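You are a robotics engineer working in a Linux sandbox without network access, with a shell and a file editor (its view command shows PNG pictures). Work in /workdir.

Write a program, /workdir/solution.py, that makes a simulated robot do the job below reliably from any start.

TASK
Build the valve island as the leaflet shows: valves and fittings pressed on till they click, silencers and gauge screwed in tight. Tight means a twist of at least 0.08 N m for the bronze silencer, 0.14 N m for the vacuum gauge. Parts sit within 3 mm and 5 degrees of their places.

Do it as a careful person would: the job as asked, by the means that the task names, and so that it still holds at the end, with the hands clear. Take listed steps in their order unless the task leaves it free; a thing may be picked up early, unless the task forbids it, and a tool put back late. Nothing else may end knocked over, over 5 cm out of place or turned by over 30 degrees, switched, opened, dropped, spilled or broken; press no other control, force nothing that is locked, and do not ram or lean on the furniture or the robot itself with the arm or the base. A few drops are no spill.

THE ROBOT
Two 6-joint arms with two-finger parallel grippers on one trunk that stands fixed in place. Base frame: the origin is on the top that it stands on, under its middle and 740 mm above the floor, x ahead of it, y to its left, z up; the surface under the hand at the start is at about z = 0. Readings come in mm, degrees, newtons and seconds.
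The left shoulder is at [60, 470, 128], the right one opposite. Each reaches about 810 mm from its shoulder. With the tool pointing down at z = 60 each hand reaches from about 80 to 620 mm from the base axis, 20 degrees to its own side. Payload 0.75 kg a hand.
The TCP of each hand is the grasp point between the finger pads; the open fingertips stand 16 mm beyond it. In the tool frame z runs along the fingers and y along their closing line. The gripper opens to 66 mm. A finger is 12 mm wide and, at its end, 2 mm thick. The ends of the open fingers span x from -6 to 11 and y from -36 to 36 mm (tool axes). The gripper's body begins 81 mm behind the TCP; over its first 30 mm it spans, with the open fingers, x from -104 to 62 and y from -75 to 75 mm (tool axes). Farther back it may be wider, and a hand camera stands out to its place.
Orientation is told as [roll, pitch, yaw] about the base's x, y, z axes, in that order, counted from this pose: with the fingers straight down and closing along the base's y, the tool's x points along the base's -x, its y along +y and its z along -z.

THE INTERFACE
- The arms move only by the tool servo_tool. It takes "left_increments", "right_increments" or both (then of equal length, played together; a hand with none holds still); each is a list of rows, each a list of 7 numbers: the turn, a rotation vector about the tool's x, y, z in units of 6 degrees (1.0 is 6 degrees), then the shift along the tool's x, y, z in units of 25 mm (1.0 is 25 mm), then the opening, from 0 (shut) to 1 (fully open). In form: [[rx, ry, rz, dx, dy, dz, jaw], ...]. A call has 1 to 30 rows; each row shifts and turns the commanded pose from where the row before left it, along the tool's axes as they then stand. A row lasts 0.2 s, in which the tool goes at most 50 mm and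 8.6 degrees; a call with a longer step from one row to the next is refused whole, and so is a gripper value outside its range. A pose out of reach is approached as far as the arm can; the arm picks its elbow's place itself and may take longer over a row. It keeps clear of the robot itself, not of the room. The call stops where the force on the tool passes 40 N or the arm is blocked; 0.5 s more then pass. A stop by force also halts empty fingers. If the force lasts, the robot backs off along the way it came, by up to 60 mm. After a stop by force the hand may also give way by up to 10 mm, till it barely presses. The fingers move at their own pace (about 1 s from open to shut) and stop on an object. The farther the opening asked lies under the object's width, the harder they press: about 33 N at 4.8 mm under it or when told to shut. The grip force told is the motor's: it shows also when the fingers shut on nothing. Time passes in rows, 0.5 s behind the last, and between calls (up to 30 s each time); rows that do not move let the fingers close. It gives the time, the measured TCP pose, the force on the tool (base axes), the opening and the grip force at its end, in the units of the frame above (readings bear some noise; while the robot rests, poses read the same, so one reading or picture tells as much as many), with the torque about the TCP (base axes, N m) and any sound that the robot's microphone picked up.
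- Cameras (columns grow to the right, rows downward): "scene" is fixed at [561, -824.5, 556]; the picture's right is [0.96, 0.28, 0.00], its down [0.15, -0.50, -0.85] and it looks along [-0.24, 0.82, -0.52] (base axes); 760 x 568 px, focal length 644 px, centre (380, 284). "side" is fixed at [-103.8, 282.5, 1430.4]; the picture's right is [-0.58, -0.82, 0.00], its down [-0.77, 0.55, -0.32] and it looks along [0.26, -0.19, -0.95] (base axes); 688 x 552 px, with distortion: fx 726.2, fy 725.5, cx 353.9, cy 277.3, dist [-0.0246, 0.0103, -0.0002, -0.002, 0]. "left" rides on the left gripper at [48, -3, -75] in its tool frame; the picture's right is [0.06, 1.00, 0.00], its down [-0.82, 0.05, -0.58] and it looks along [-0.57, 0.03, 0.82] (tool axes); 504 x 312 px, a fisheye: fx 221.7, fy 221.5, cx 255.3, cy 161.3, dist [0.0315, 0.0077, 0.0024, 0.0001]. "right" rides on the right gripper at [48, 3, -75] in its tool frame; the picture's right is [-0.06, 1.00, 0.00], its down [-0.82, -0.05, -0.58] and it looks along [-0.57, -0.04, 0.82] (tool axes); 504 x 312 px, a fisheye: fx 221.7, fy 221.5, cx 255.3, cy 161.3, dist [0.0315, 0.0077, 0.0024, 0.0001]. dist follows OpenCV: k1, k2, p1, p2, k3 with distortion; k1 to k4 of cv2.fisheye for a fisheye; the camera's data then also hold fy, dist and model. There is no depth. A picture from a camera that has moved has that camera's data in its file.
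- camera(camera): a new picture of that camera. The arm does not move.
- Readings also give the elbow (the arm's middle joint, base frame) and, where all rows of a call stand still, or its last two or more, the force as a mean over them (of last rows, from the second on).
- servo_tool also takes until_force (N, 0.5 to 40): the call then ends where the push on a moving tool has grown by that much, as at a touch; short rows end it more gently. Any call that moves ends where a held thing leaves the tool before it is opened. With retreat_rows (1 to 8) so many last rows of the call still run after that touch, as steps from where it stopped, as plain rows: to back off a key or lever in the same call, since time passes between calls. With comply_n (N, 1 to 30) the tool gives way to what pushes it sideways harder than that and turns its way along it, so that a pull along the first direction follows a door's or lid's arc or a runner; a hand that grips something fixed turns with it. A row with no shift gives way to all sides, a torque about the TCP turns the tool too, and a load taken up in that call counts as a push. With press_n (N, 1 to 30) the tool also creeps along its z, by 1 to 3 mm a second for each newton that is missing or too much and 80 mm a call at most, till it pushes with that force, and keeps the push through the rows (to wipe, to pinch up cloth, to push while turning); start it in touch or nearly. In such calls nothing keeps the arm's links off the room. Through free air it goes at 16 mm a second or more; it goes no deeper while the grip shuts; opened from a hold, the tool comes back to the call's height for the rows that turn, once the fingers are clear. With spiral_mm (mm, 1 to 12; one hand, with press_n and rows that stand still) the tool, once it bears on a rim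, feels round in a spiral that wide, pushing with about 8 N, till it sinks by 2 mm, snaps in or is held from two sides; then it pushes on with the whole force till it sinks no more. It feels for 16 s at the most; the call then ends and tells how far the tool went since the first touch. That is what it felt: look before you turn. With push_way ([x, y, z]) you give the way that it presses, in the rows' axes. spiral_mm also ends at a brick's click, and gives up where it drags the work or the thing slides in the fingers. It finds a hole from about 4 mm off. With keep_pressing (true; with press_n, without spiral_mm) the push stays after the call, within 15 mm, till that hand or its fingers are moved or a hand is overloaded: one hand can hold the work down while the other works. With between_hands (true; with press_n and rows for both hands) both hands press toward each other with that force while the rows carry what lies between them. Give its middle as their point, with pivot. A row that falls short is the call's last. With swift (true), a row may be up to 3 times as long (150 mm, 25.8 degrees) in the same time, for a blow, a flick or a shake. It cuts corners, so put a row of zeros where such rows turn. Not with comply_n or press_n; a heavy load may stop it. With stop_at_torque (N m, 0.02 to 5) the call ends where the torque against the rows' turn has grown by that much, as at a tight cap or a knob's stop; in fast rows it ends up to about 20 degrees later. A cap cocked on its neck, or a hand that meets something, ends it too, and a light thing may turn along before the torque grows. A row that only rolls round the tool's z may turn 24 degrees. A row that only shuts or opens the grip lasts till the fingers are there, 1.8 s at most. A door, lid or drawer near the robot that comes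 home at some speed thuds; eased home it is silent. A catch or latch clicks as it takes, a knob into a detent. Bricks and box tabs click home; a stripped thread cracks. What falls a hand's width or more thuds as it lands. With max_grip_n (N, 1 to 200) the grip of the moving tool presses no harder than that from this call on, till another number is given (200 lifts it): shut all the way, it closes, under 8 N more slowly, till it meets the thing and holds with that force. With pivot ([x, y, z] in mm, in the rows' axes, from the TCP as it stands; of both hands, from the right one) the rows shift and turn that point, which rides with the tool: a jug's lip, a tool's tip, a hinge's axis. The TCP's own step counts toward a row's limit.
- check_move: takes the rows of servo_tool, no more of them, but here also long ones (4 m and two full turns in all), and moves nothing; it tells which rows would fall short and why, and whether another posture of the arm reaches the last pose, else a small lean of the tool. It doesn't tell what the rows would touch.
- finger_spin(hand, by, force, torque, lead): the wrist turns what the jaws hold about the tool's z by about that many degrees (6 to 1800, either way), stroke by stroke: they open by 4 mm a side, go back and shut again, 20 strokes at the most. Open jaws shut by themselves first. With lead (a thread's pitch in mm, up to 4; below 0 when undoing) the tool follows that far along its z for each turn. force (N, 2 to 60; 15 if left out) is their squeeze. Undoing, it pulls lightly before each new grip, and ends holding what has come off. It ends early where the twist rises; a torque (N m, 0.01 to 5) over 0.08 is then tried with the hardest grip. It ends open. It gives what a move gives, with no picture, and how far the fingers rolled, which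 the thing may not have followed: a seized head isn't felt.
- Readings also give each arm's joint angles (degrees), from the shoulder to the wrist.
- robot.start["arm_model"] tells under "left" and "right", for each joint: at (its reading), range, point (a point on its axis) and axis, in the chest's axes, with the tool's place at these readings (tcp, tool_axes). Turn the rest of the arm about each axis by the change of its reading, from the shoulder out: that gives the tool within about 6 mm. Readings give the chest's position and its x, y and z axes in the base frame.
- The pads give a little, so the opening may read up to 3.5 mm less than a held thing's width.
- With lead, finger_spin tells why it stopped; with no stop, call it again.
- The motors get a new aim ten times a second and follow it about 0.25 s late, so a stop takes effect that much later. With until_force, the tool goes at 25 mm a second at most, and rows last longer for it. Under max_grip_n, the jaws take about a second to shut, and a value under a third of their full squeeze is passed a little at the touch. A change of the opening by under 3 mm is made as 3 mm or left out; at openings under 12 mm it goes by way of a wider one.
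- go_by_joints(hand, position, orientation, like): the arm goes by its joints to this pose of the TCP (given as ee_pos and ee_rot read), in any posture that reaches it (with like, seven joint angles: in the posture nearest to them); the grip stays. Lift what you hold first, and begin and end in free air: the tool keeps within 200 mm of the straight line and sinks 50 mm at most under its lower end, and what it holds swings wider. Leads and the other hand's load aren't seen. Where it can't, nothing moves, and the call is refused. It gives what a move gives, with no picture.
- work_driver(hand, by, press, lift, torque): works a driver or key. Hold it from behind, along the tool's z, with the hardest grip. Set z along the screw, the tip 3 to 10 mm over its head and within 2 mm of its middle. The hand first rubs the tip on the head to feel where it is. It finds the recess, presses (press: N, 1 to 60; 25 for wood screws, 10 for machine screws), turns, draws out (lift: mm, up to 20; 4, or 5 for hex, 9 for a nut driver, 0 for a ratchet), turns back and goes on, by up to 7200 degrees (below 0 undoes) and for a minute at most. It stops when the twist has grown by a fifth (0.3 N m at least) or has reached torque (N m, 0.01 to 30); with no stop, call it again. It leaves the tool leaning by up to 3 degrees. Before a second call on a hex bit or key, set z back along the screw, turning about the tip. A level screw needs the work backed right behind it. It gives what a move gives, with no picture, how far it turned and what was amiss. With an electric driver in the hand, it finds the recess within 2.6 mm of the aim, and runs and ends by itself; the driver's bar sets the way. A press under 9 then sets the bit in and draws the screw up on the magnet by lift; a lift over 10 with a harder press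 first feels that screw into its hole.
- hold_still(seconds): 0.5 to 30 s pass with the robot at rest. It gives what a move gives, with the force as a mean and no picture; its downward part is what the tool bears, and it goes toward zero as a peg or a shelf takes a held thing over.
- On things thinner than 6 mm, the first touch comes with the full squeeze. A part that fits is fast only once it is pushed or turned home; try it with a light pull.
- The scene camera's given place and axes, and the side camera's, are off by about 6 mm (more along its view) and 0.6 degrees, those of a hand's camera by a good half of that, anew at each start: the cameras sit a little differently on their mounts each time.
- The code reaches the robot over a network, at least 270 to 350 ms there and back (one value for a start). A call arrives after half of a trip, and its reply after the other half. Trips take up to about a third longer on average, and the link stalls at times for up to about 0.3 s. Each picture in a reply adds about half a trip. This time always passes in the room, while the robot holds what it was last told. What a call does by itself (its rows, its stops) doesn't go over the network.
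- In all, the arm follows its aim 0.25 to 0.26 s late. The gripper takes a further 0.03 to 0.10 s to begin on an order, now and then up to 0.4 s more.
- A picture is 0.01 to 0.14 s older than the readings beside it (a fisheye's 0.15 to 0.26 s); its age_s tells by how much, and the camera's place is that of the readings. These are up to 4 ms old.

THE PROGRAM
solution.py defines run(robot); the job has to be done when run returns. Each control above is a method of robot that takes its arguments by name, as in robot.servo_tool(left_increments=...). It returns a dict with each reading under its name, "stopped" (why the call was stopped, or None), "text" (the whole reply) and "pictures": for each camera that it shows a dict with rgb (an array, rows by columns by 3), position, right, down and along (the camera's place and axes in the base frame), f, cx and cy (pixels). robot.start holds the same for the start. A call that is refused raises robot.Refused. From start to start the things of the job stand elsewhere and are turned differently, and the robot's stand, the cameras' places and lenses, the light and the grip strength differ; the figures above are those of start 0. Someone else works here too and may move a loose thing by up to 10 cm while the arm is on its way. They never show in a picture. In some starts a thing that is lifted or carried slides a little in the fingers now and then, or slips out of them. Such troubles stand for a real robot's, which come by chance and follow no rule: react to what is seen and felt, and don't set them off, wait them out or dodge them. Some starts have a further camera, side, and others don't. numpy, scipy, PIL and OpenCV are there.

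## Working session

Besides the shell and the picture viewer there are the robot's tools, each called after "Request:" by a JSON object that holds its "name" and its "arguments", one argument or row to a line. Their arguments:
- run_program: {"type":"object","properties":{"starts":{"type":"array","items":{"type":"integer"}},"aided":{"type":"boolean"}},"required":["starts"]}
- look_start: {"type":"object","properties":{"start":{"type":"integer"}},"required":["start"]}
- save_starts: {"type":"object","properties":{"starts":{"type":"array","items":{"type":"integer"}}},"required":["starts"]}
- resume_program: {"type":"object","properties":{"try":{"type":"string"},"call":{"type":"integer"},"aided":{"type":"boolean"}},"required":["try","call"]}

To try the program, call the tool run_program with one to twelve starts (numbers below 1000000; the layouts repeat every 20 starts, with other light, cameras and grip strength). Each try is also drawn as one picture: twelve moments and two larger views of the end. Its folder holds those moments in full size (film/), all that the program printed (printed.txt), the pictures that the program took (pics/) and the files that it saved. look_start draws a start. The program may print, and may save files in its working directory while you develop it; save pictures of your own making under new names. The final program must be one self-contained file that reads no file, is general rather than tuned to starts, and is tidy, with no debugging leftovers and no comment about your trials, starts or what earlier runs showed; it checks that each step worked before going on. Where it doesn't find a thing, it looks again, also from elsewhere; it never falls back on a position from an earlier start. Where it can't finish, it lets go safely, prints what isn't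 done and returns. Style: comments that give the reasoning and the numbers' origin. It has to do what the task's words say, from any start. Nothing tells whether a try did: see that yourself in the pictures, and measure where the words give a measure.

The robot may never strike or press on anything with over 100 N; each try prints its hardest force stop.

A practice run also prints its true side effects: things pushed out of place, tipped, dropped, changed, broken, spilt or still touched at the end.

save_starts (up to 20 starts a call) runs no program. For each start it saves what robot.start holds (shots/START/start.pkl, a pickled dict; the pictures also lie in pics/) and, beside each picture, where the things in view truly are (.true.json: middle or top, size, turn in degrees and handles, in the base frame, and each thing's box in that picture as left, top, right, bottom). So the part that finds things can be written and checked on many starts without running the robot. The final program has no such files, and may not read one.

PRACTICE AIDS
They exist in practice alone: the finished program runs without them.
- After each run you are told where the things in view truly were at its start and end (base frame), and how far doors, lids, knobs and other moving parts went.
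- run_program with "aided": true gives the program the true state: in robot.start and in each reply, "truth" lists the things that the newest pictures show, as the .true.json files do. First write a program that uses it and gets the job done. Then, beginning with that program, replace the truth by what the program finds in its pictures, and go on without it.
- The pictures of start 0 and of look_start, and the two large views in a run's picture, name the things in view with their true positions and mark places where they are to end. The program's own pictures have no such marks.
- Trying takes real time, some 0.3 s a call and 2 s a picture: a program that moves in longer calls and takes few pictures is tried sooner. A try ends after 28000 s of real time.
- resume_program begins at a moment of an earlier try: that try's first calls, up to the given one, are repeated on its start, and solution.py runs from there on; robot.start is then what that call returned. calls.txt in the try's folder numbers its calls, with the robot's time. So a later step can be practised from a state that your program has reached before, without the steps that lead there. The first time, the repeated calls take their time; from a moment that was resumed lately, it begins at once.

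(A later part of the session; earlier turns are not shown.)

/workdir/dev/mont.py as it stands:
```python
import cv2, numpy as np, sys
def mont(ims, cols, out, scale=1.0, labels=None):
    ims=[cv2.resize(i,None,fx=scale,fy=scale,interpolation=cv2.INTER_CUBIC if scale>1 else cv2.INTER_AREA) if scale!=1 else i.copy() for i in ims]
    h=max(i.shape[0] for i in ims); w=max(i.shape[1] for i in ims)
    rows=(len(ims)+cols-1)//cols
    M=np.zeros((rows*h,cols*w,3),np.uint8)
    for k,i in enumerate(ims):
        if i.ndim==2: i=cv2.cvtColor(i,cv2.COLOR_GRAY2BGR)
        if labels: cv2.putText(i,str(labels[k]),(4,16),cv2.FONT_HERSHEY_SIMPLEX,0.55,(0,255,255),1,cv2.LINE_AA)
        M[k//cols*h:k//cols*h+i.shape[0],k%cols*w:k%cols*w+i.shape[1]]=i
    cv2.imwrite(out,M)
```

View /workdir/tmp/sc0.png

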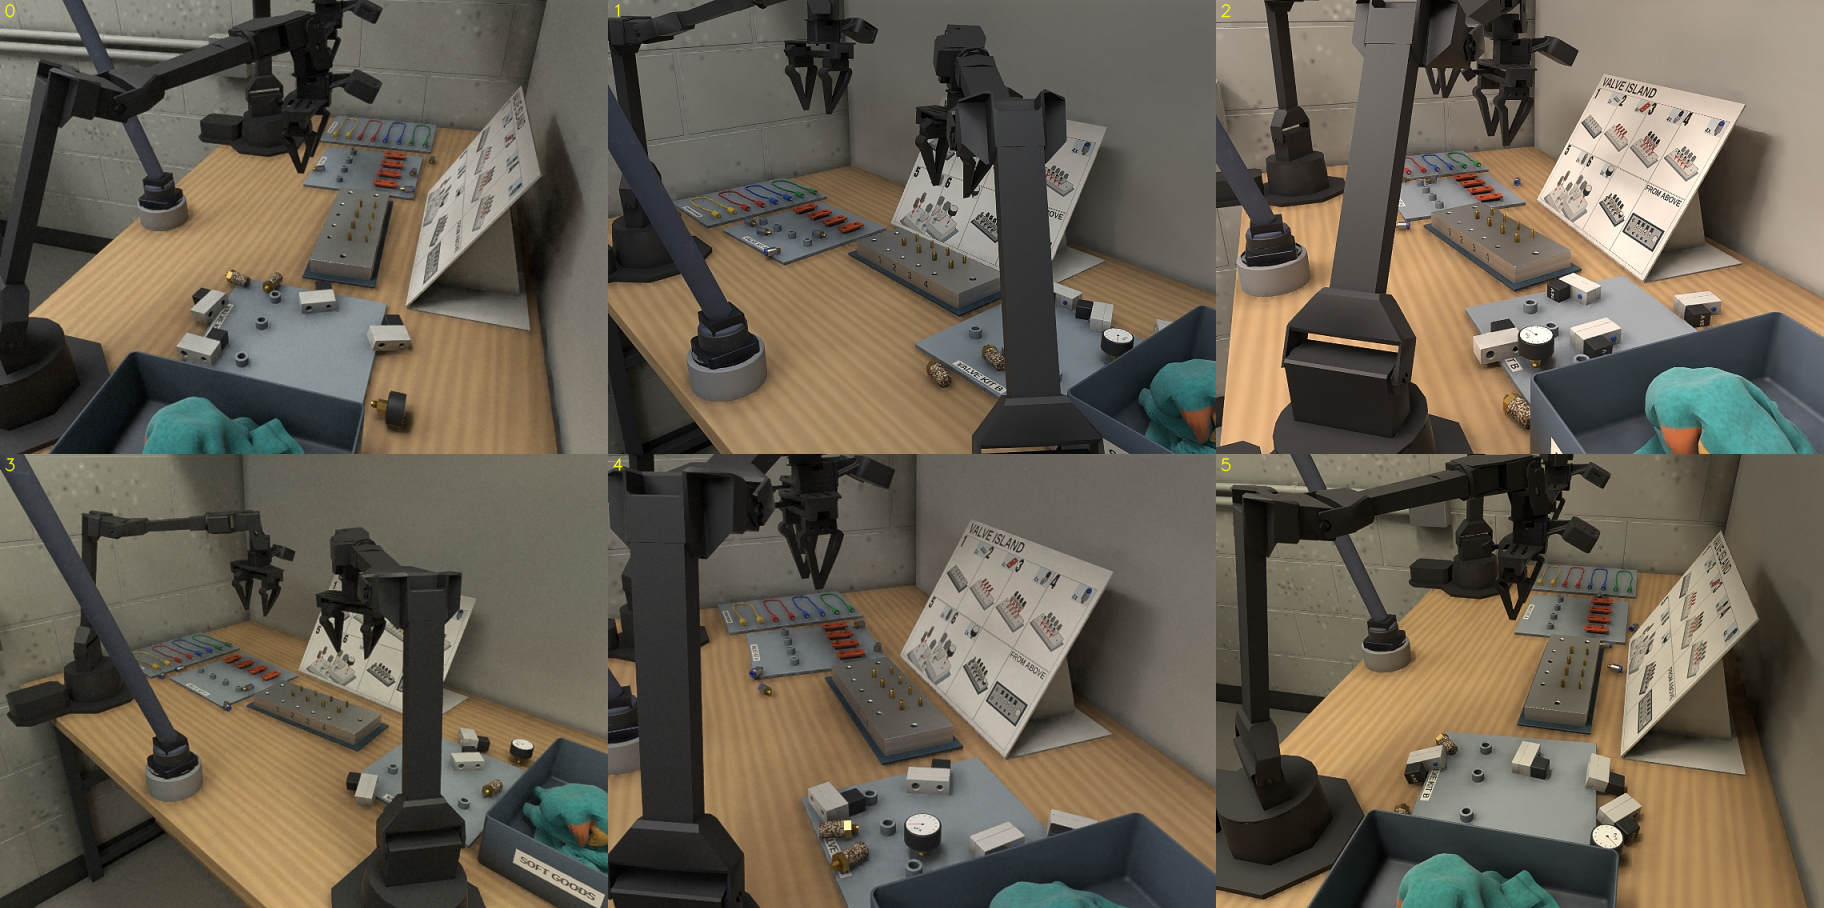

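```bash
cd /workdir; python3 -c "
import sys; sys.path.insert(0,'dev')
from mont import *
for a in range(0,20,10):
    ids=list(range(a,min(a+10,20)))
    mont([cv2.imread(f'shots/{i}/pics/000_side.png') for i in ids],4,f'tmp/sd{a}.png',0.7,ids)
import json,glob,pickle
for i in range(20):
    T={}
    for f in glob.glob(f'shots/{i}/pics/*.true.json'):
        for t in json.load(open(f))['things']:
            T[(t['name'],tuple(t['centre']))]=t
    print('== start',i)
    for n in ['manifold block','valve seal','solenoid valve','push-in fitting','bronze silencer','vacuum gauge']:
        print('  ',n[:8],' '.join('(%d,%d,%d y%d t%d)'%(*t['centre'],t['yaw'],t['tilt']) for t in T.values() if t['name']==n))
"
```

```text
== start 0
   manifold (401,42,25 y-88 t0)
   valve se (430,433,18 y-90 t0) (430,377,18 y-90 t0) (430,321,18 y-90 t0) (430,265,18 y-90 t0)
   solenoid (386,-184,19 y108 t90) (509,-233,18 y0 t85) (255,-334,19 y99 t90) (216,-250,15 y180 t99)
   push-in  (524,449,8 y-91 t90) (483,252,16 y174 t90) (486,345,16 y-112 t90) (258,304,16 y-142 t90)
   bronze s (240,-172,18 y76 t91) (304,-169,18 y170 t91)
   vacuum g (532,-374,21 y90 t90)
== start 1
   manifold (417,74,25 y-91 t0)
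   valve se (414,491,18 y-87 t0) (418,435,18 y-87 t0) (421,379,18 y-87 t0) (425,323,18 y-87 t0)
   solenoid (487,-238,19 y62 t90) (532,-348,14 y-17 t97) (240,-346,19 y-90 t76) (492,-167,19 y2 t90)
   push-in  (239,319,16 y80 t90) (275,422,16 y30 t90) (278,488,16 y9 t90) (354,333,16 y-163 t90)
   bronze s (289,-214,18 y-17 t91) (214,-184,10 y166 t91)
   vacuum g (417,-322,29 y1 t0)
== start 2
   manifold (359,-10,25 y-79 t0)
   valve se (430,383,18 y-90 t0) (430,327,18 y-90 t0) (430,271,18 y-90 t0) (430,215,18 y-90 t0)
   solenoid (392,-239,19 y-169 t90) (244,-316,19 y125 t90) (363,-365,19 y-101 t90) (537,-341,11 y-106 t90)
   push-in  (542,329,8 y153 t90) (225,144,8 y157 t90) (289,449,8 y-69 t90) (347,391,16 y-64 t90)
   bronze s (226,-433,10 y12 t91) (331,-455,10 y-86 t92)
   vacuum g (274,-368,29 y-100 t0)
== start 3
   manifold (367,-7,25 y-84 t0)
   valve se (430,383,18 y-90 t0) (430,327,18 y-90 t0) (430,271,18 y-90 t0) (430,215,18 y-90 t0)
   solenoid (218,-358,17 y-179 t103) (430,-351,19 y46 t90) (515,-327,15 y1 t95) (214,-263,17 y-179 t95)
   push-in  (338,201,16 y96 t90) (248,171,10 y-114 t102) (296,447,8 y80 t90) (237,443,8 y-49 t90)
   bronze s (376,-431,18 y85 t91) (425,-232,18 y-23 t91)
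   vacuum g (520,-422,21 y-136 t0)
== start 4
   manifold (403,-11,25 y-90 t0)
   valve se (427,383,18 y-95 t0) (421,327,18 y-95 t0) (416,272,18 y-95 t0) (411,216,18 y-95 t0)
   solenoid (486,-416,17 y0 t85) (249,-248,19 y5 t90) (396,-411,19 y-90 t90) (379,-242,19 y61 t90)
   push-in  (478,374,16 y120 t90) (228,131,8 y-69 t90) (226,203,16 y-48 t90) (473,228,16 y156 t90)
   bronze s (231,-357,18 y111 t91) (235,-304,18 y-108 t91)
   vacuum g (314,-372,29 y-56 t0)
== start 5
   manifold (390,-12,25 y-90 t0)
   valve se (430,383,18 y-90 t0) (430,327,18 y-90 t0) (430,271,18 y-90 t0) (430,215,18 y-90 t0)
   solenoid (213,-320,18 y-175 t88) (488,-282,16 y5 t102) (521,-362,14 y-1 t96) (375,-275,19 y-3 t90)
   push-in  (420,441,8 y95 t90) (454,157,8 y-83 t90) (482,58,8 y162 t90) (518,263,8 y60 t90)
   bronze s (226,-264,18 y51 t91) (215,-423,10 y11 t91)
   vacuum g (499,-425,21 y103 t0)
== start 6
   manifold (401,-15,25 y-91 t0)
   valve se (427,392,18 y-92 t0) (425,336,18 y-92 t0) (424,280,18 y-92 t0) (422,224,18 y-92 t0)
   solenoid (346,-366,19 y86 t90) (450,-305,19 y73 t90) (595,-359,11 y77 t90) (202,-335,15 y176 t100)
   push-in  (508,399,8 y21 t90) (477,273,16 y115 t90) (221,354,8 y-177 t90) (477,181,14 y-70 t122)
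   bronze s (237,-283,18 y-49 t91) (346,-466,10 y-71 t91)
   vacuum g (324,-218,29 y101 t0)
== start 7
   manifold (390,88,25 y-90 t0)
   valve se (422,482,18 y-91 t0) (421,426,18 y-91 t0) (420,370,18 y-91 t0) (419,314,18 y-91 t0)
   solenoid (239,-190,19 y-180 t83) (455,-235,19 y-10 t90) (615,-197,11 y-40 t90) (292,-121,19 y121 t90)
   push-in  (261,336,16 y47 t90) (318,284,16 y89 t90) (430,534,9 y83 t69) (541,325,8 y-35 t90)
   bronze s (470,-102,18 y-12 t91) (418,-142,18 y136 t91)
   vacuum g (280,-325,29 y21 t0)
== start 8
   manifold (390,48,25 y-95 t0)
   valve se (430,433,18 y-90 t0) (430,377,18 y-90 t0) (430,321,18 y-90 t0) (430,265,18 y-90 t0)
   solenoid (349,-165,19 y124 t90) (466,-384,19 y-98 t90) (251,-191,19 y103 t90) (250,-308,19 y137 t90)
   push-in  (370,443,16 y-89 t90) (251,244,16 y123 t90) (269,381,16 y53 t90) (327,449,16 y-42 t90)
   bronze s (422,-296,18 y-52 t91) (409,-351,18 y113 t91)
   vacuum g (231,-388,21 y-88 t0)
== start 9
   manifold (368,100,25 y-89 t0)
   valve se (430,483,18 y-90 t0) (430,427,18 y-90 t0) (430,371,18 y-90 t0) (430,315,18 y-90 t0)
   solenoid (412,-115,19 y-3 t90) (414,-194,35 y-90 t0) (203,-240,16 y180 t85) (427,-336,19 y-64 t90)
   push-in  (403,541,8 y-145 t90) (232,322,10 y-174 t102) (276,410,16 y144 t90) (484,156,8 y59 t90)
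   bronze s (492,-206,16 y127 t107) (504,-339,10 y-49 t91)
   vacuum g (283,-137,29 y-131 t0)
== start 10
   manifold (376,35,25 y-81 t0)
   valve se (430,433,18 y-90 t0) (430,377,18 y-90 t0) (430,321,18 y-90 t0) (430,265,18 y-90 t0)
   solenoid (250,-250,19 y71 t90) (485,-284,19 y-78 t90) (222,-333,16 y-178 t102) (524,-317,16 y-35 t90)
   push-in  (261,269,16 y147 t90) (354,487,8 y-163 t90) (346,421,16 y43 t90) (249,427,16 y-141 t90)
   bronze s (511,-367,10 y-162 t91) (331,-185,18 y-115 t91)
   vacuum g (342,-382,29 y-48 t0)
== start 11
   manifold (404,-3,25 y-85 t0)
   valve se (430,383,18 y-90 t0) (430,327,18 y-90 t0) (430,271,18 y-90 t0) (430,215,18 y-90 t0)
   solenoid (455,-257,19 y178 t90) (236,-249,19 y-174 t90) (501,-406,17 y-3 t84) (314,-417,19 y77 t90)
   push-in  (457,449,8 y-71 t90) (282,395,16 y-106 t90) (531,243,8 y-159 t90) (495,236,16 y168 t90)
   bronze s (443,-359,18 y34 t91) (260,-313,18 y60 t91)
   vacuum g (515,-285,21 y67 t0)
== start 12
   manifold (395,-56,25 y-83 t0)
   valve se (409,340,18 y-88 t0) (411,284,18 y-88 t0) (413,228,18 y-88 t0) (416,172,18 y-88 t0)
   solenoid (373,-472,19 y-176 t90) (377,-308,19 y68 t90) (459,-483,19 y-86 t79) (224,-351,18 y-176 t80)
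   push-in  (486,347,10 y-37 t103) (245,181,16 y103 t90) (247,243,16 y97 t90) (468,155,16 y127 t90)
   bronze s (482,-309,18 y-42 t91) (224,-485,10 y21 t91)
   vacuum g (221,-280,19 y-141 t36)
== start 13
   manifold (410,-23,25 y-89 t0)
   valve se (415,388,18 y-87 t0) (418,332,18 y-87 t0) (421,276,18 y-87 t0) (423,220,18 y-87 t0)
   solenoid (498,-285,19 y-7 t90) (370,-289,19 y-136 t90) (278,-240,19 y96 t90) (270,-312,19 y-117 t90)
   push-in  (352,221,16 y32 t90) (430,177,10 y-89 t103) (476,372,16 y-142 t90) (194,284,8 y-39 t90)
   bronze s (373,-454,14 y145 t71) (535,-391,10 y-8 t91)
   vacuum g (224,-401,21 y-52 t0)
== start 14
   manifold (358,32,25 y-82 t0)
   valve se (408,450,18 y-85 t0) (412,394,18 y-85 t0) (417,338,18 y-85 t0) (421,282,18 y-85 t0)
   solenoid (372,-190,19 y67 t90) (637,-334,11 y-174 t90) (523,-234,16 y0 t87) (231,-247,18 y180 t82)
   push-in  (273,385,16 y104 t90) (466,378,16 y179 t90) (342,299,16 y25 t90) (362,264,16 y-116 t90)
   bronze s (310,-237,18 y80 t91) (483,-421,10 y-84 t91)
   vacuum g (381,-352,29 y-84 t0)
== start 15
   manifold (412,-75,25 y-88 t0)
   valve se (430,333,18 y-90 t0) (430,277,18 y-90 t0) (430,221,18 y-90 t0) (430,165,18 y-90 t0)
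   solenoid (466,-326,19 y-39 t90) (239,-469,19 y180 t79) (287,-296,19 y-53 t90) (495,-390,19 y28 t90)
   push-in  (351,381,10 y72 t60) (376,332,16 y-55 t90) (244,241,16 y93 t90) (539,252,8 y-131 t90)
   bronze s (263,-352,18 y-14 t91) (355,-292,18 y-27 t91)
   vacuum g (372,-479,29 y106 t0)
== start 16
   manifold (399,-49,25 y-91 t0)
   valve se (413,337,18 y-90 t0) (413,281,18 y-90 t0) (413,225,18 y-90 t0) (412,169,18 y-90 t0)
   solenoid (228,-350,19 y104 t90) (540,-354,11 y-50 t90) (419,-364,19 y140 t90) (347,-309,19 y-46 t90)
   push-in  (265,195,16 y10 t90) (277,68,8 y-91 t90) (231,138,16 y90 t90) (259,280,16 y83 t90)
   bronze s (285,-501,10 y66 t91) (387,-452,18 y-8 t91)
   vacuum g (482,-450,21 y-44 t0)
== start 17
   manifold (368,95,25 y-95 t0)
   valve se (420,497,18 y-91 t0) (419,441,18 y-91 t0) (417,385,18 y-91 t0) (416,329,18 y-91 t0)
   solenoid (507,-231,18 y0 t102) (439,-327,19 y-57 t90) (408,-199,19 y150 t90) (335,-258,19 y-47 t90)
   push-in  (465,329,16 y71 t90) (496,454,10 y-4 t103) (320,349,16 y67 t90) (505,346,8 y-37 t90)
   bronze s (399,-97,16 y13 t64) (265,-158,18 y-119 t91)
   vacuum g (262,-335,29 y27 t0)
== start 18
   manifold (396,-55,25 y-89 t0)
   valve se (430,333,18 y-90 t0) (430,277,18 y-90 t0) (430,221,18 y-90 t0) (430,165,18 y-90 t0)
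   solenoid (458,-304,19 y-128 t90) (265,-363,19 y-8 t90) (411,-375,19 y126 t90) (547,-363,11 y-156 t90)
   push-in  (376,186,16 y-149 t90) (253,179,16 y175 t90) (329,305,16 y107 t90) (277,252,16 y-53 t90)
   bronze s (489,-443,18 y-149 t91) (376,-454,18 y115 t91)
   vacuum g (267,-268,29 y175 t0)
== start 19
   manifold (363,44,25 y-85 t0)
   valve se (414,442,18 y-88 t0) (416,386,18 y-88 t0) (417,330,18 y-88 t0) (419,274,18 y-88 t0)
   solenoid (234,-222,18 y180 t75) (508,-368,18 y0 t95) (285,-303,19 y-114 t90) (416,-385,19 y-91 t90)
   push-in  (484,201,8 y-80 t90) (210,419,9 y-136 t69) (250,327,16 y-152 t90) (176,291,8 y139 t90)
   bronze s (284,-174,18 y95 t91) (511,-240,14 y-102 t70)
   vacuum g (310,-386,29 y-107 t0)
```

View /workdir/tmp/sd0.png

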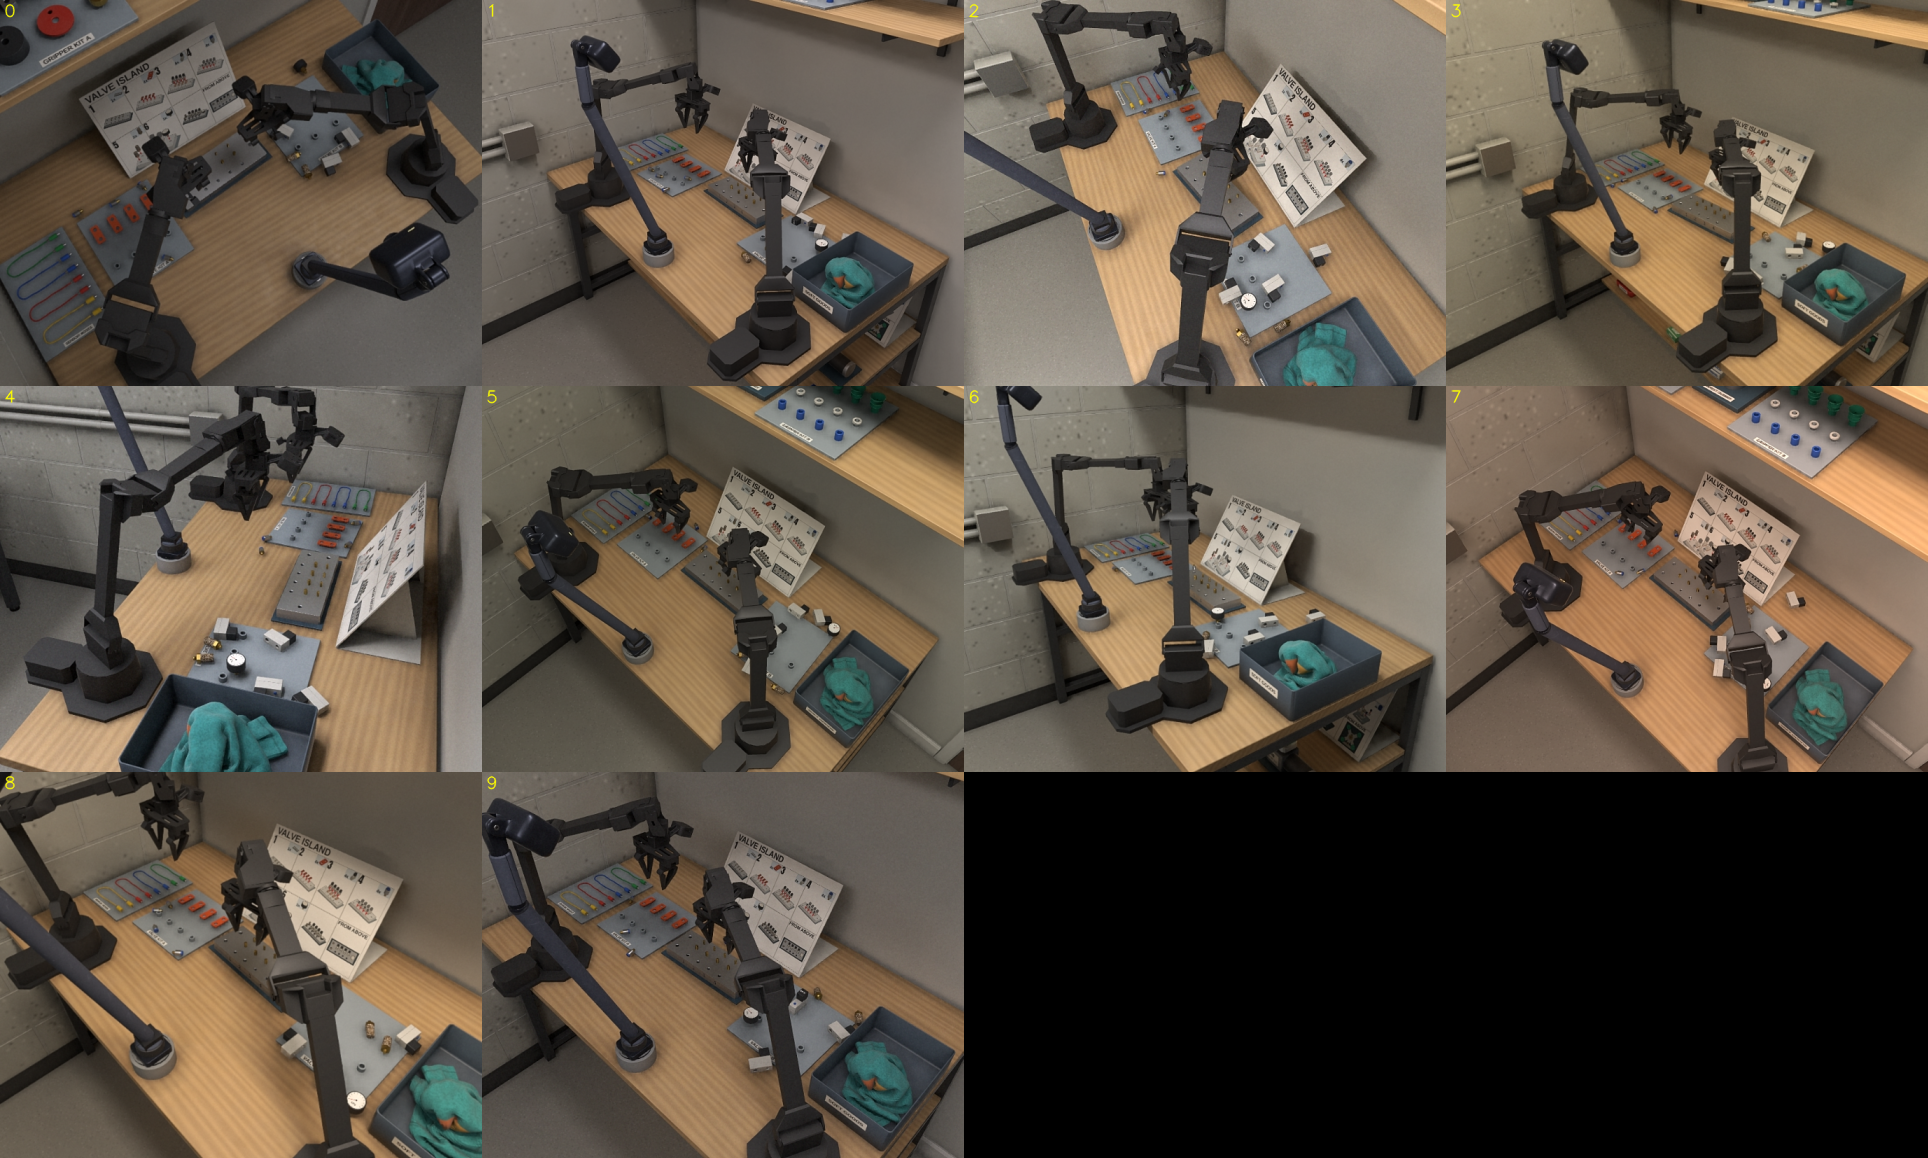

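```bash
cd /workdir; cat > solution.py <<'E'
import numpy as np, time, os, pickle, sys
from scipy.spatial.transform import Rotation as Rot
R0=np.diag([-1.,1,-1])
def rpy(r): return Rot.from_euler('xyz',r,degrees=True).as_matrix()@R0
class Arm:
    def __init__(s,robot,h):
        s.r=robot; s.h=h; s.p=np.array(robot.start[h+'_ee_pos'],float); s.R=rpy(robot.start[h+'_ee_rot']); s.jaw=1.0
    def go(s,p,R,jaw=None,step=30,turn=7,**k):
        if jaw is not None: s.jaw=jaw
        p=np.array(p,float)
        rv=Rot.from_matrix(s.R.T@R).as_rotvec(degrees=True)
        n=int(max(1,np.ceil(np.linalg.norm(p-s.p)/step),np.ceil(np.linalg.norm(rv)/turn)))
        rows=[]; Rc=s.R; d=(p-s.p)/n
        for i in range(n):
            rows.append([*(rv/n/6),*(Rc.T@d/25),s.jaw]); Rc=Rc@Rot.from_rotvec(rv/n,degrees=True).as_matrix()
        t=time.time()
        o=s.r.servo_tool(**{s.h+'_increments':[[float(x) for x in r] for r in rows]},**k)
        s.p=p; s.R=R
        print('go',s.h,p,n,'->',o[s.h+'_ee_pos'],o[s.h+'_ee_rot'],o[s.h+'_contact_force'],o['stopped'],list(o['pictures']),o['clock'],round(time.time()-t,2))
        return o
def run(robot):
    print(os.getcwd(), os.listdir('.'), sys.version)
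    print([a for a in dir(robot) if not a.startswith('_')])
    L=Arm(robot,'left'); R=Arm(robot,'right')
    o=L.go([280,300,260],rpy([0,0,0]))
    print(o['text'])
    def cam(h):
        t=time.time(); o=robot.camera(camera=h); print('cam',o.keys(),round(time.time()-t,2)); return o
    o=R.go([480,-60,230],rpy([0,-20,0])); o=cam('right'); print(o['text'])
    for p in ([540,-60,230],[540,20,230],[540,100,230],[540,170,230],[490,170,130],[490,100,130],[490,20,130],[490,-60,130]):
        R.go(p,rpy([0,-20,0])); cam('right')
    R.go([400,-60,150],rpy([0,0,0])); cam('right')
    R.go([380,0,120],rpy([0,20,0])); cam('right')
    R.go([380,-250,130],rpy([0,20,0])); cam('right')
    R.go([280,-250,130],rpy([0,20,0])); cam('right')
    R.go([480,-300,130],rpy([0,10,0])); cam('right')
    L.go([430,300,100],rpy([0,10,0])); cam('left')
    L.go([300,300,100],rpy([0,10,0])); cam('left')
E
```

```text
(no output)
```

Request:
{"name": "run_program", "arguments": {
  "starts": [0],
  "aided": true
}}

```text
start 0: the program ran to its end; ended at 36 s after 33 calls; force stops 0; side effects: none; picture: runs/002_start0/film.png
truly, at the start (base frame, mm): manifold block middle [401.0, 42.0, 25.0], turned -88.0 degrees; valve seal middle [430.0, 433.0, 18.0], turned -90.0 degrees; valve seal middle [430.0, 377.0, 18.0], turned -90.0 degrees; valve seal middle [430.0, 321.0, 18.0], turned -90.0 degrees; valve seal middle [430.0, 265.0, 18.0], turned -90.0 degrees; solenoid valve middle [386.0, -184.0, 19.0], turned 108.0 degrees; push-in fitting middle [524.0, 449.0, 8.0], turned -91.0 degrees; solenoid valve middle [509.0, -233.0, 18.0], turned 0.0 degrees; push-in fitting middle [483.0, 252.0, 16.0], turned 174.0 degrees; solenoid valve middle [255.0,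 -334.0, 19.0], turned 99.0 degrees; push-in fitting middle [486.0, 345.0, 16.0], turned -112.0 degrees; solenoid valve middle [216.0, -250.0, 15.0], turned 180.0 degrees; push-in fitting middle [258.0, 304.0, 16.0], turned -142.0 degrees; bronze silencer middle [240.0, -172.0, 18.0], turned 76.0 degrees; bronze silencer middle [304.0, -169.0, 18.0], turned 170.0 degrees; vacuum gauge middle [532.0, -374.0, 21.0], turned 90.0 degrees
truly, at the end (base frame, mm): manifold block middle [401.0, 42.0, 25.0], turned -88.0 degrees; valve seal middle [430.0, 433.0, 18.0], turned -90.0 degrees; valve seal middle [430.0, 377.0, 18.0], turned -90.0 degrees; valve seal middle [430.0, 321.0, 18.0], turned -90.0 degrees; valve seal middle [430.0, 265.0, 18.0], turned -90.0 degrees; solenoid valve middle [386.0, -184.0, 19.0], turned 108.0 degrees; push-in fitting middle [524.0, 449.0, 8.0], turned -91.0 degrees; solenoid valve middle [509.0, -233.0, 18.0], turned 0.0 degrees; push-in fitting middle [483.0, 252.0, 16.0], turned 174.0 degrees; solenoid valve middle [255.0, -334.0, 19.0], turned 99.0 degrees; push-in fitting middle [486.0, 345.0, 16.0], turned -112.0 degrees; solenoid valve middle [216.0, -250.0, 15.0], turned 180.0 degrees; push-in fitting middle [258.0, 304.0, 16.0], turned -142.0 degrees; bronze silencer middle [240.0, -172.0, 18.0], turned 76.0 degrees; bronze silencer middle [304.0, -169.0, 18.0], turned 170.0 degrees; vacuum gauge middle [532.0, -374.0, 21.0], turned 90.0 degrees
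', 'pictures']) 0.78
go right [540.  20. 230.] 3 -> [461.2, -64.5, 233.5] [0.6, -17.4, 0.0] [-0.2, 0.4, 0.8] None [] 6.6 0.68
cam dict_keys(['stopped', 'text', 'taken', 'truth', 'pictures']) 0.87
go right [540. 100. 230.] 3 -> [461.3, -64.4, 233.4] [0.7, -17.4, -0.1] [-0.2, -0.4, 0.3] None [] 8.1 0.64
cam dict_keys(['stopped', 'text', 'taken', 'truth', 'pictures']) 0.69
go right [540. 170. 230.] 3 -> [461.0, -64.0, 233.3] [0.7, -17.4, -0.1] [-1.1, -0.2, 0.7] None [] 9.7 0.6
cam dict_keys(['stopped', 'text', 'taken', 'truth', 'pictures']) 0.67
go right [490. 170. 130.] 4 -> [406.7, -63.0, 116.5] [-1.2, -16.2, 0.4] [4.3, 4.4, 0.6] None [] 12.0 1.08
cam dict_keys(['stopped', 'text', 'taken', 'truth', 'pictures']) 0.87
go right [490. 100. 130.] 3 -> [406.1, -132.2, 120.5] [-0.9, -16.5, 0.2] [2.4, 3.6, 1.1] None [] 13.9 0.83
cam dict_keys(['stopped', 'text', 'taken', 'truth', 'pictures']) 0.7
go right [490.  20. 130.] 3 -> [406.2, -212.7, 123.5] [-0.4, -16.4, 0.1] [2.3, 2.8, -0.2] None [] 15.9 0.83
cam dict_keys(['stopped', 'text', 'taken', 'truth', 'pictures']) 0.69
go right [490. -60. 130.] 3 -> [407.7, -292.9, 124.1] [0.0, -16.4, 0.0] [4.2, 0.8, 0.0] None [] 17.8 0.84
cam dict_keys(['stopped', 'text', 'taken', 'truth', 'pictures']) 0.87
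go right [400. -60. 150.] 4 -> [318.2, -296.4, 145.7] [-0.3, 3.2, -0.1] [0.6, 0.0, -2.1] None [] 20.0 0.93
cam dict_keys(['stopped', 'text', 'taken', 'truth', 'pictures']) 0.8
go right [380.   0. 120.] 3 -> [295.2, -236.8, 127.5] [0.8, 21.9, 0.5] [-2.8, -1.9, -1.7] None [] 21.9 0.92
cam dict_keys(['stopped', 'text', 'taken', 'truth', 'pictures']) 0.79
go right [ 380. -250.  130.] 9 -> [298.1, -483.0, 130.1] [1.3, 23.0, 0.6] [2.8, -0.3, -1.0] None [] 25.1 1.76
cam dict_keys(['stopped', 'text', 'taken', 'truth', 'pictures']) 1.04
go right [ 280. -250.  130.] 4 -> [201.0, -483.2, 136.4] [1.3, 22.3, 0.5] [1.9, -0.2, -0.3] None [] 27.2 1.02
cam dict_keys(['stopped', 'text', 'taken', 'truth', 'pictures']) 0.83
go right [ 480. -300.  130.] 7 -> [390.7, -529.5, 128.8] [1.3, 13.0, 0.4] [-4.6, 0.2, 0.1] None [] 30.0 2.97
cam dict_keys(['stopped', 'text', 'taken', 'truth', 'pictures']) 1.05
go left [430. 300. 100.] 8 -> [426.1, 299.2, 103.5] [-0.1, 10.2, -0.1] [-2.5, -0.2, -0.1] None [] 32.9 1.51
cam dict_keys(['stopped', 'text', 'taken', 'truth', 'pictures']) 0.88
go left [300. 300. 100.] 5 -> [302.5, 299.2, 98.2] [0.1, 10.5, -0.1] [2.2, -1.4, 0.2] None [] 35.3 1.23
cam dict_keys(['stopped', 'text', 'taken', 'truth', 'pictures']) 0.93
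```

```bash
cd /workdir; ls runs/002_start0 runs/002_start0/*/; head -c 4500 runs/002_start0/printed.txt; head -20 runs/002_start0/calls.txt
```

```text
runs/002_start0:
calls.txt
film
film.png
pics
printed.txt
solution.py

runs/002_start0/film/:
00_0s.png
01_5s.png
02_5s.png
03_12s.png
04_18s.png
05_18s.png
06_25s.png
07_25s.png
08_30s.png
09_36s.png
10_36s.png
11_36s.png

runs/002_start0/pics/:
000_left.json
000_left.png
000_right.json
000_right.png
000_scene.json
000_scene.png
000_side.json
000_side.png
003_right.json
003_right.png
005_right.json
005_right.png
008_right.json
008_right.png
010_right.json
010_right.png
012_right.json
012_right.png
015_right.json
015_right.png
017_right.json
017_right.png
019_right.json
019_right.png
022_right.json
022_right.png
024_right.json
024_right.png
026_right.json
026_right.png
029_right.json
029_right.png
031_right.json
031_right.png
033_right.json
033_right.png
036_left.json
036_left.png
038_left.json
038_left.png
/workdir/runs/002_start0 ['.link', 'solution.py', 'printed.txt', 'pics'] 3.13.15 (main, Aug  5 2026, 12:25:43) [GCC 15.3.0]
['Refused', 'start']
go left [280. 300. 260.] 4 -> [280.9, 298.1, 257.9] [0.3, 0.5, 0.3] [1.2, -1.3, 1.6] None [] 1.6 0.86
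clock: 1.6
left_ee_pos: [280.9, 298.1, 257.9]
left_ee_rot: [0.3, 0.5, 0.3]
left_contact_force: [1.2, -1.3, 1.6]
left_torque: [0.03, 0.04, 0.0]
left_finger_gap: 65.9
left_grip_force: 0.0
left_joint angles: [37.8, -14.4, 0.0, 99.8, 0.1, 95.3, 38.1]
left_elbow: [46.9, 480.2, 432.8]
right_ee_pos: [342.8, -87.6, 222.7]
right_ee_rot: [-0.6, 0.5, 0.2]
right_contact_force: [1.0, 0.7, 1.8]
right_torque: [-0.05, -0.01, 0.02]
right_finger_gap: 65.9
right_grip_force: 0.0
right_joint angles: [53.5, 25.3, 0.0, 55.3, 0.1, 100.2, 53.3]
right_elbow: [167.9, -324.0, 373.9]
left joints allow a turn about the tool's z of: [210.0, -130.0]
chest position: [-0.1, -0.1, 128.1]
chest axes: [[1.0, 0.0, 0.0], [0.0, 1.0, 0.0], [0.0, 0.0, 1.0]]
go right [480. -60. 230.] 5 -> [457.8, -63.8, 233.5] [0.3, -17.1, 0.2] [-0.9, -1.9, 0.7] None [] 3.5 0.93
cam dict_keys(['stopped', 'text', 'taken', 'truth', 'pictures']) 0.83
taken
go right [540. -60. 230.] 2 -> [460.9, -64.3, 233.1] [0.6, -17.3, 0.1] [-0.3, -0.9, 0.3] None [] 5.0 0.6
cam dict_keys(['stopped', 'text', 'taken', 'truth', 'pictures']) 0.78
go right [540.  20. 230.] 3 -> [461.2, -64.5, 233.5] [0.6, -17.4, 0.0] [-0.2, 0.4, 0.8] None [] 6.6 0.68
cam dict_keys(['stopped', 'text', 'taken', 'truth', 'pictures']) 0.87
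go right [540. 100. 230.] 3 -> [461.3, -64.4, 233.4] [0.7, -17.4, -0.1] [-0.2, -0.4, 0.3] None [] 8.1 0.64
cam dict_keys(['stopped', 'text', 'taken', 'truth', 'pictures']) 0.69
go right [540. 170. 230.] 3 -> [461.0, -64.0, 233.3] [0.7, -17.4, -0.1] [-1.1, -0.2, 0.7] None [] 9.7 0.6
cam dict_keys(['stopped', 'text', 'taken', 'truth', 'pictures']) 0.67
go right [490. 170. 130.] 4 -> [406.7, -63.0, 116.5] [-1.2, -16.2, 0.4] [4.3, 4.4, 0.6] None [] 12.0 1.08
cam dict_keys(['stopped', 'text', 'taken', 'truth', 'pictures']) 0.87
go right [490. 100. 130.] 3 -> [406.1, -132.2, 120.5] [-0.9, -16.5, 0.2] [2.4, 3.6, 1.1] None [] 13.9 0.83
cam dict_keys(['stopped', 'text', 'taken', 'truth', 'pictures']) 0.7
go right [490.  20. 130.] 3 -> [406.2, -212.7, 123.5] [-0.4, -16.4, 0.1] [2.3, 2.8, -0.2] None [] 15.9 0.83
cam dict_keys(['stopped', 'text', 'taken', 'truth', 'pictures']) 0.69
go right [490. -60. 130.] 3 -> [407.7, -292.9, 124.1] [0.0, -16.4, 0.0] [4.2, 0.8, 0.0] None [] 17.8 0.84
cam dict_keys(['stopped', 'text', 'taken', 'truth', 'pictures']) 0.87
go right [400. -60. 150.] 4 -> [318.2, -296.4, 145.7] [-0.3, 3.2, -0.1] [0.6, 0.0, -2.1] None [] 20.0 0.93
cam dict_keys(['stopped', 'text', 'taken', 'truth', 'pictures']) 0.8
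go right [380.   0. 120.] 3 -> [295.2, -236.8, 127.5] [0.8, 21.9, 0.5] [-2.8, -1.9, -1.7] None [] 21.9 0.92
cam dict_keys(['stopped', 'text', 'taken', 'truth', 'pictures']) 0.79
go right [ 380. -250.  130.] 9 -> [298.1, -483.0, 130.1] [1.3, 23.0, 0.6] [2.8, -0.3, -1.0] None [] 25.1 1.76
cam dict_keys(['stopped', 'text', 'taken', 'truth', 'pictures']) 1.04
go right [ 280. -250.  130.] 4 -> [201.0, -483.2, 136.4] [1.3, 22.3, 0.5] [1.9, -0.2, -0.3] None [] 27.2 1.02
cam dict_keys(['stopped', 'text', 'taken', 'truth', 'pictures']) 0.83
go right [ 480. -300.  130.] 7 -> [390.7, -529.5, 128.8] [1.3, 13.0, 0.4] [-4.6, 0.2, 0.1] None [] 30.0 2.97
cam dict_keys(['stopped', 'text', 'taken', 'truth', 'pictures']) 1.05
go left [430. 300. 100.] 8 -> [426.1, 299.2, 103.5] [-0.1, 10.2, -0.1] [-2.5, -0.2, -0.1] None [] 32.9 1.51
cam dict_keys(['stopped', 'text', 'taken', 'truth', 'pictures']) 0.88
go left [300. 300. 100.] 5 -> [302.5, 299.2, 98.2] [0.1, 10.5, -0.1] [2.2, -1.4, 0.2] None [] 35.3 1.23
cam dict_keys(['stopped', 'text', 'taken', 'truth', 'pictures']) 0.93
1 1.6 s servo_tool
2 3.5 s servo_tool
3 3.8 s camera
4 5.0 s servo_tool
5 5.3 s camera
6 6.6 s servo_tool
7 6.9 s camera
8 8.1 s servo_tool
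9 8.5 s camera
10 9.7 s servo_tool
11 10.0 s camera
12 12.0 s servo_tool
13 12.3 s camera
14 13.9 s servo_tool
15 14.2 s camera
16 15.9 s servo_tool
17 16.2 s camera
18 17.8 s servo_tool
19 18.2 s camera
20 20.0 s servo_tool
```

```bash
cd /workdir; python3 -c "
import sys; sys.path.insert(0,'dev')
from mont import *
d='runs/002_start0/pics/'
mont([cv2.rotate(cv2.imread(d+n+'.png'),cv2.ROTATE_180) for n in ['003_right','015_right','019_right','022_right','024_right','026_right','029_right','036_left','038_left']],3,'tmp/a.png',1.25)
mont([cv2.rotate(cv2.imread(d+n+'.png'),cv2.ROTATE_180) for n in ['005_right']],1,'tmp/b.png',3)
"
```

```text
(no output)
```

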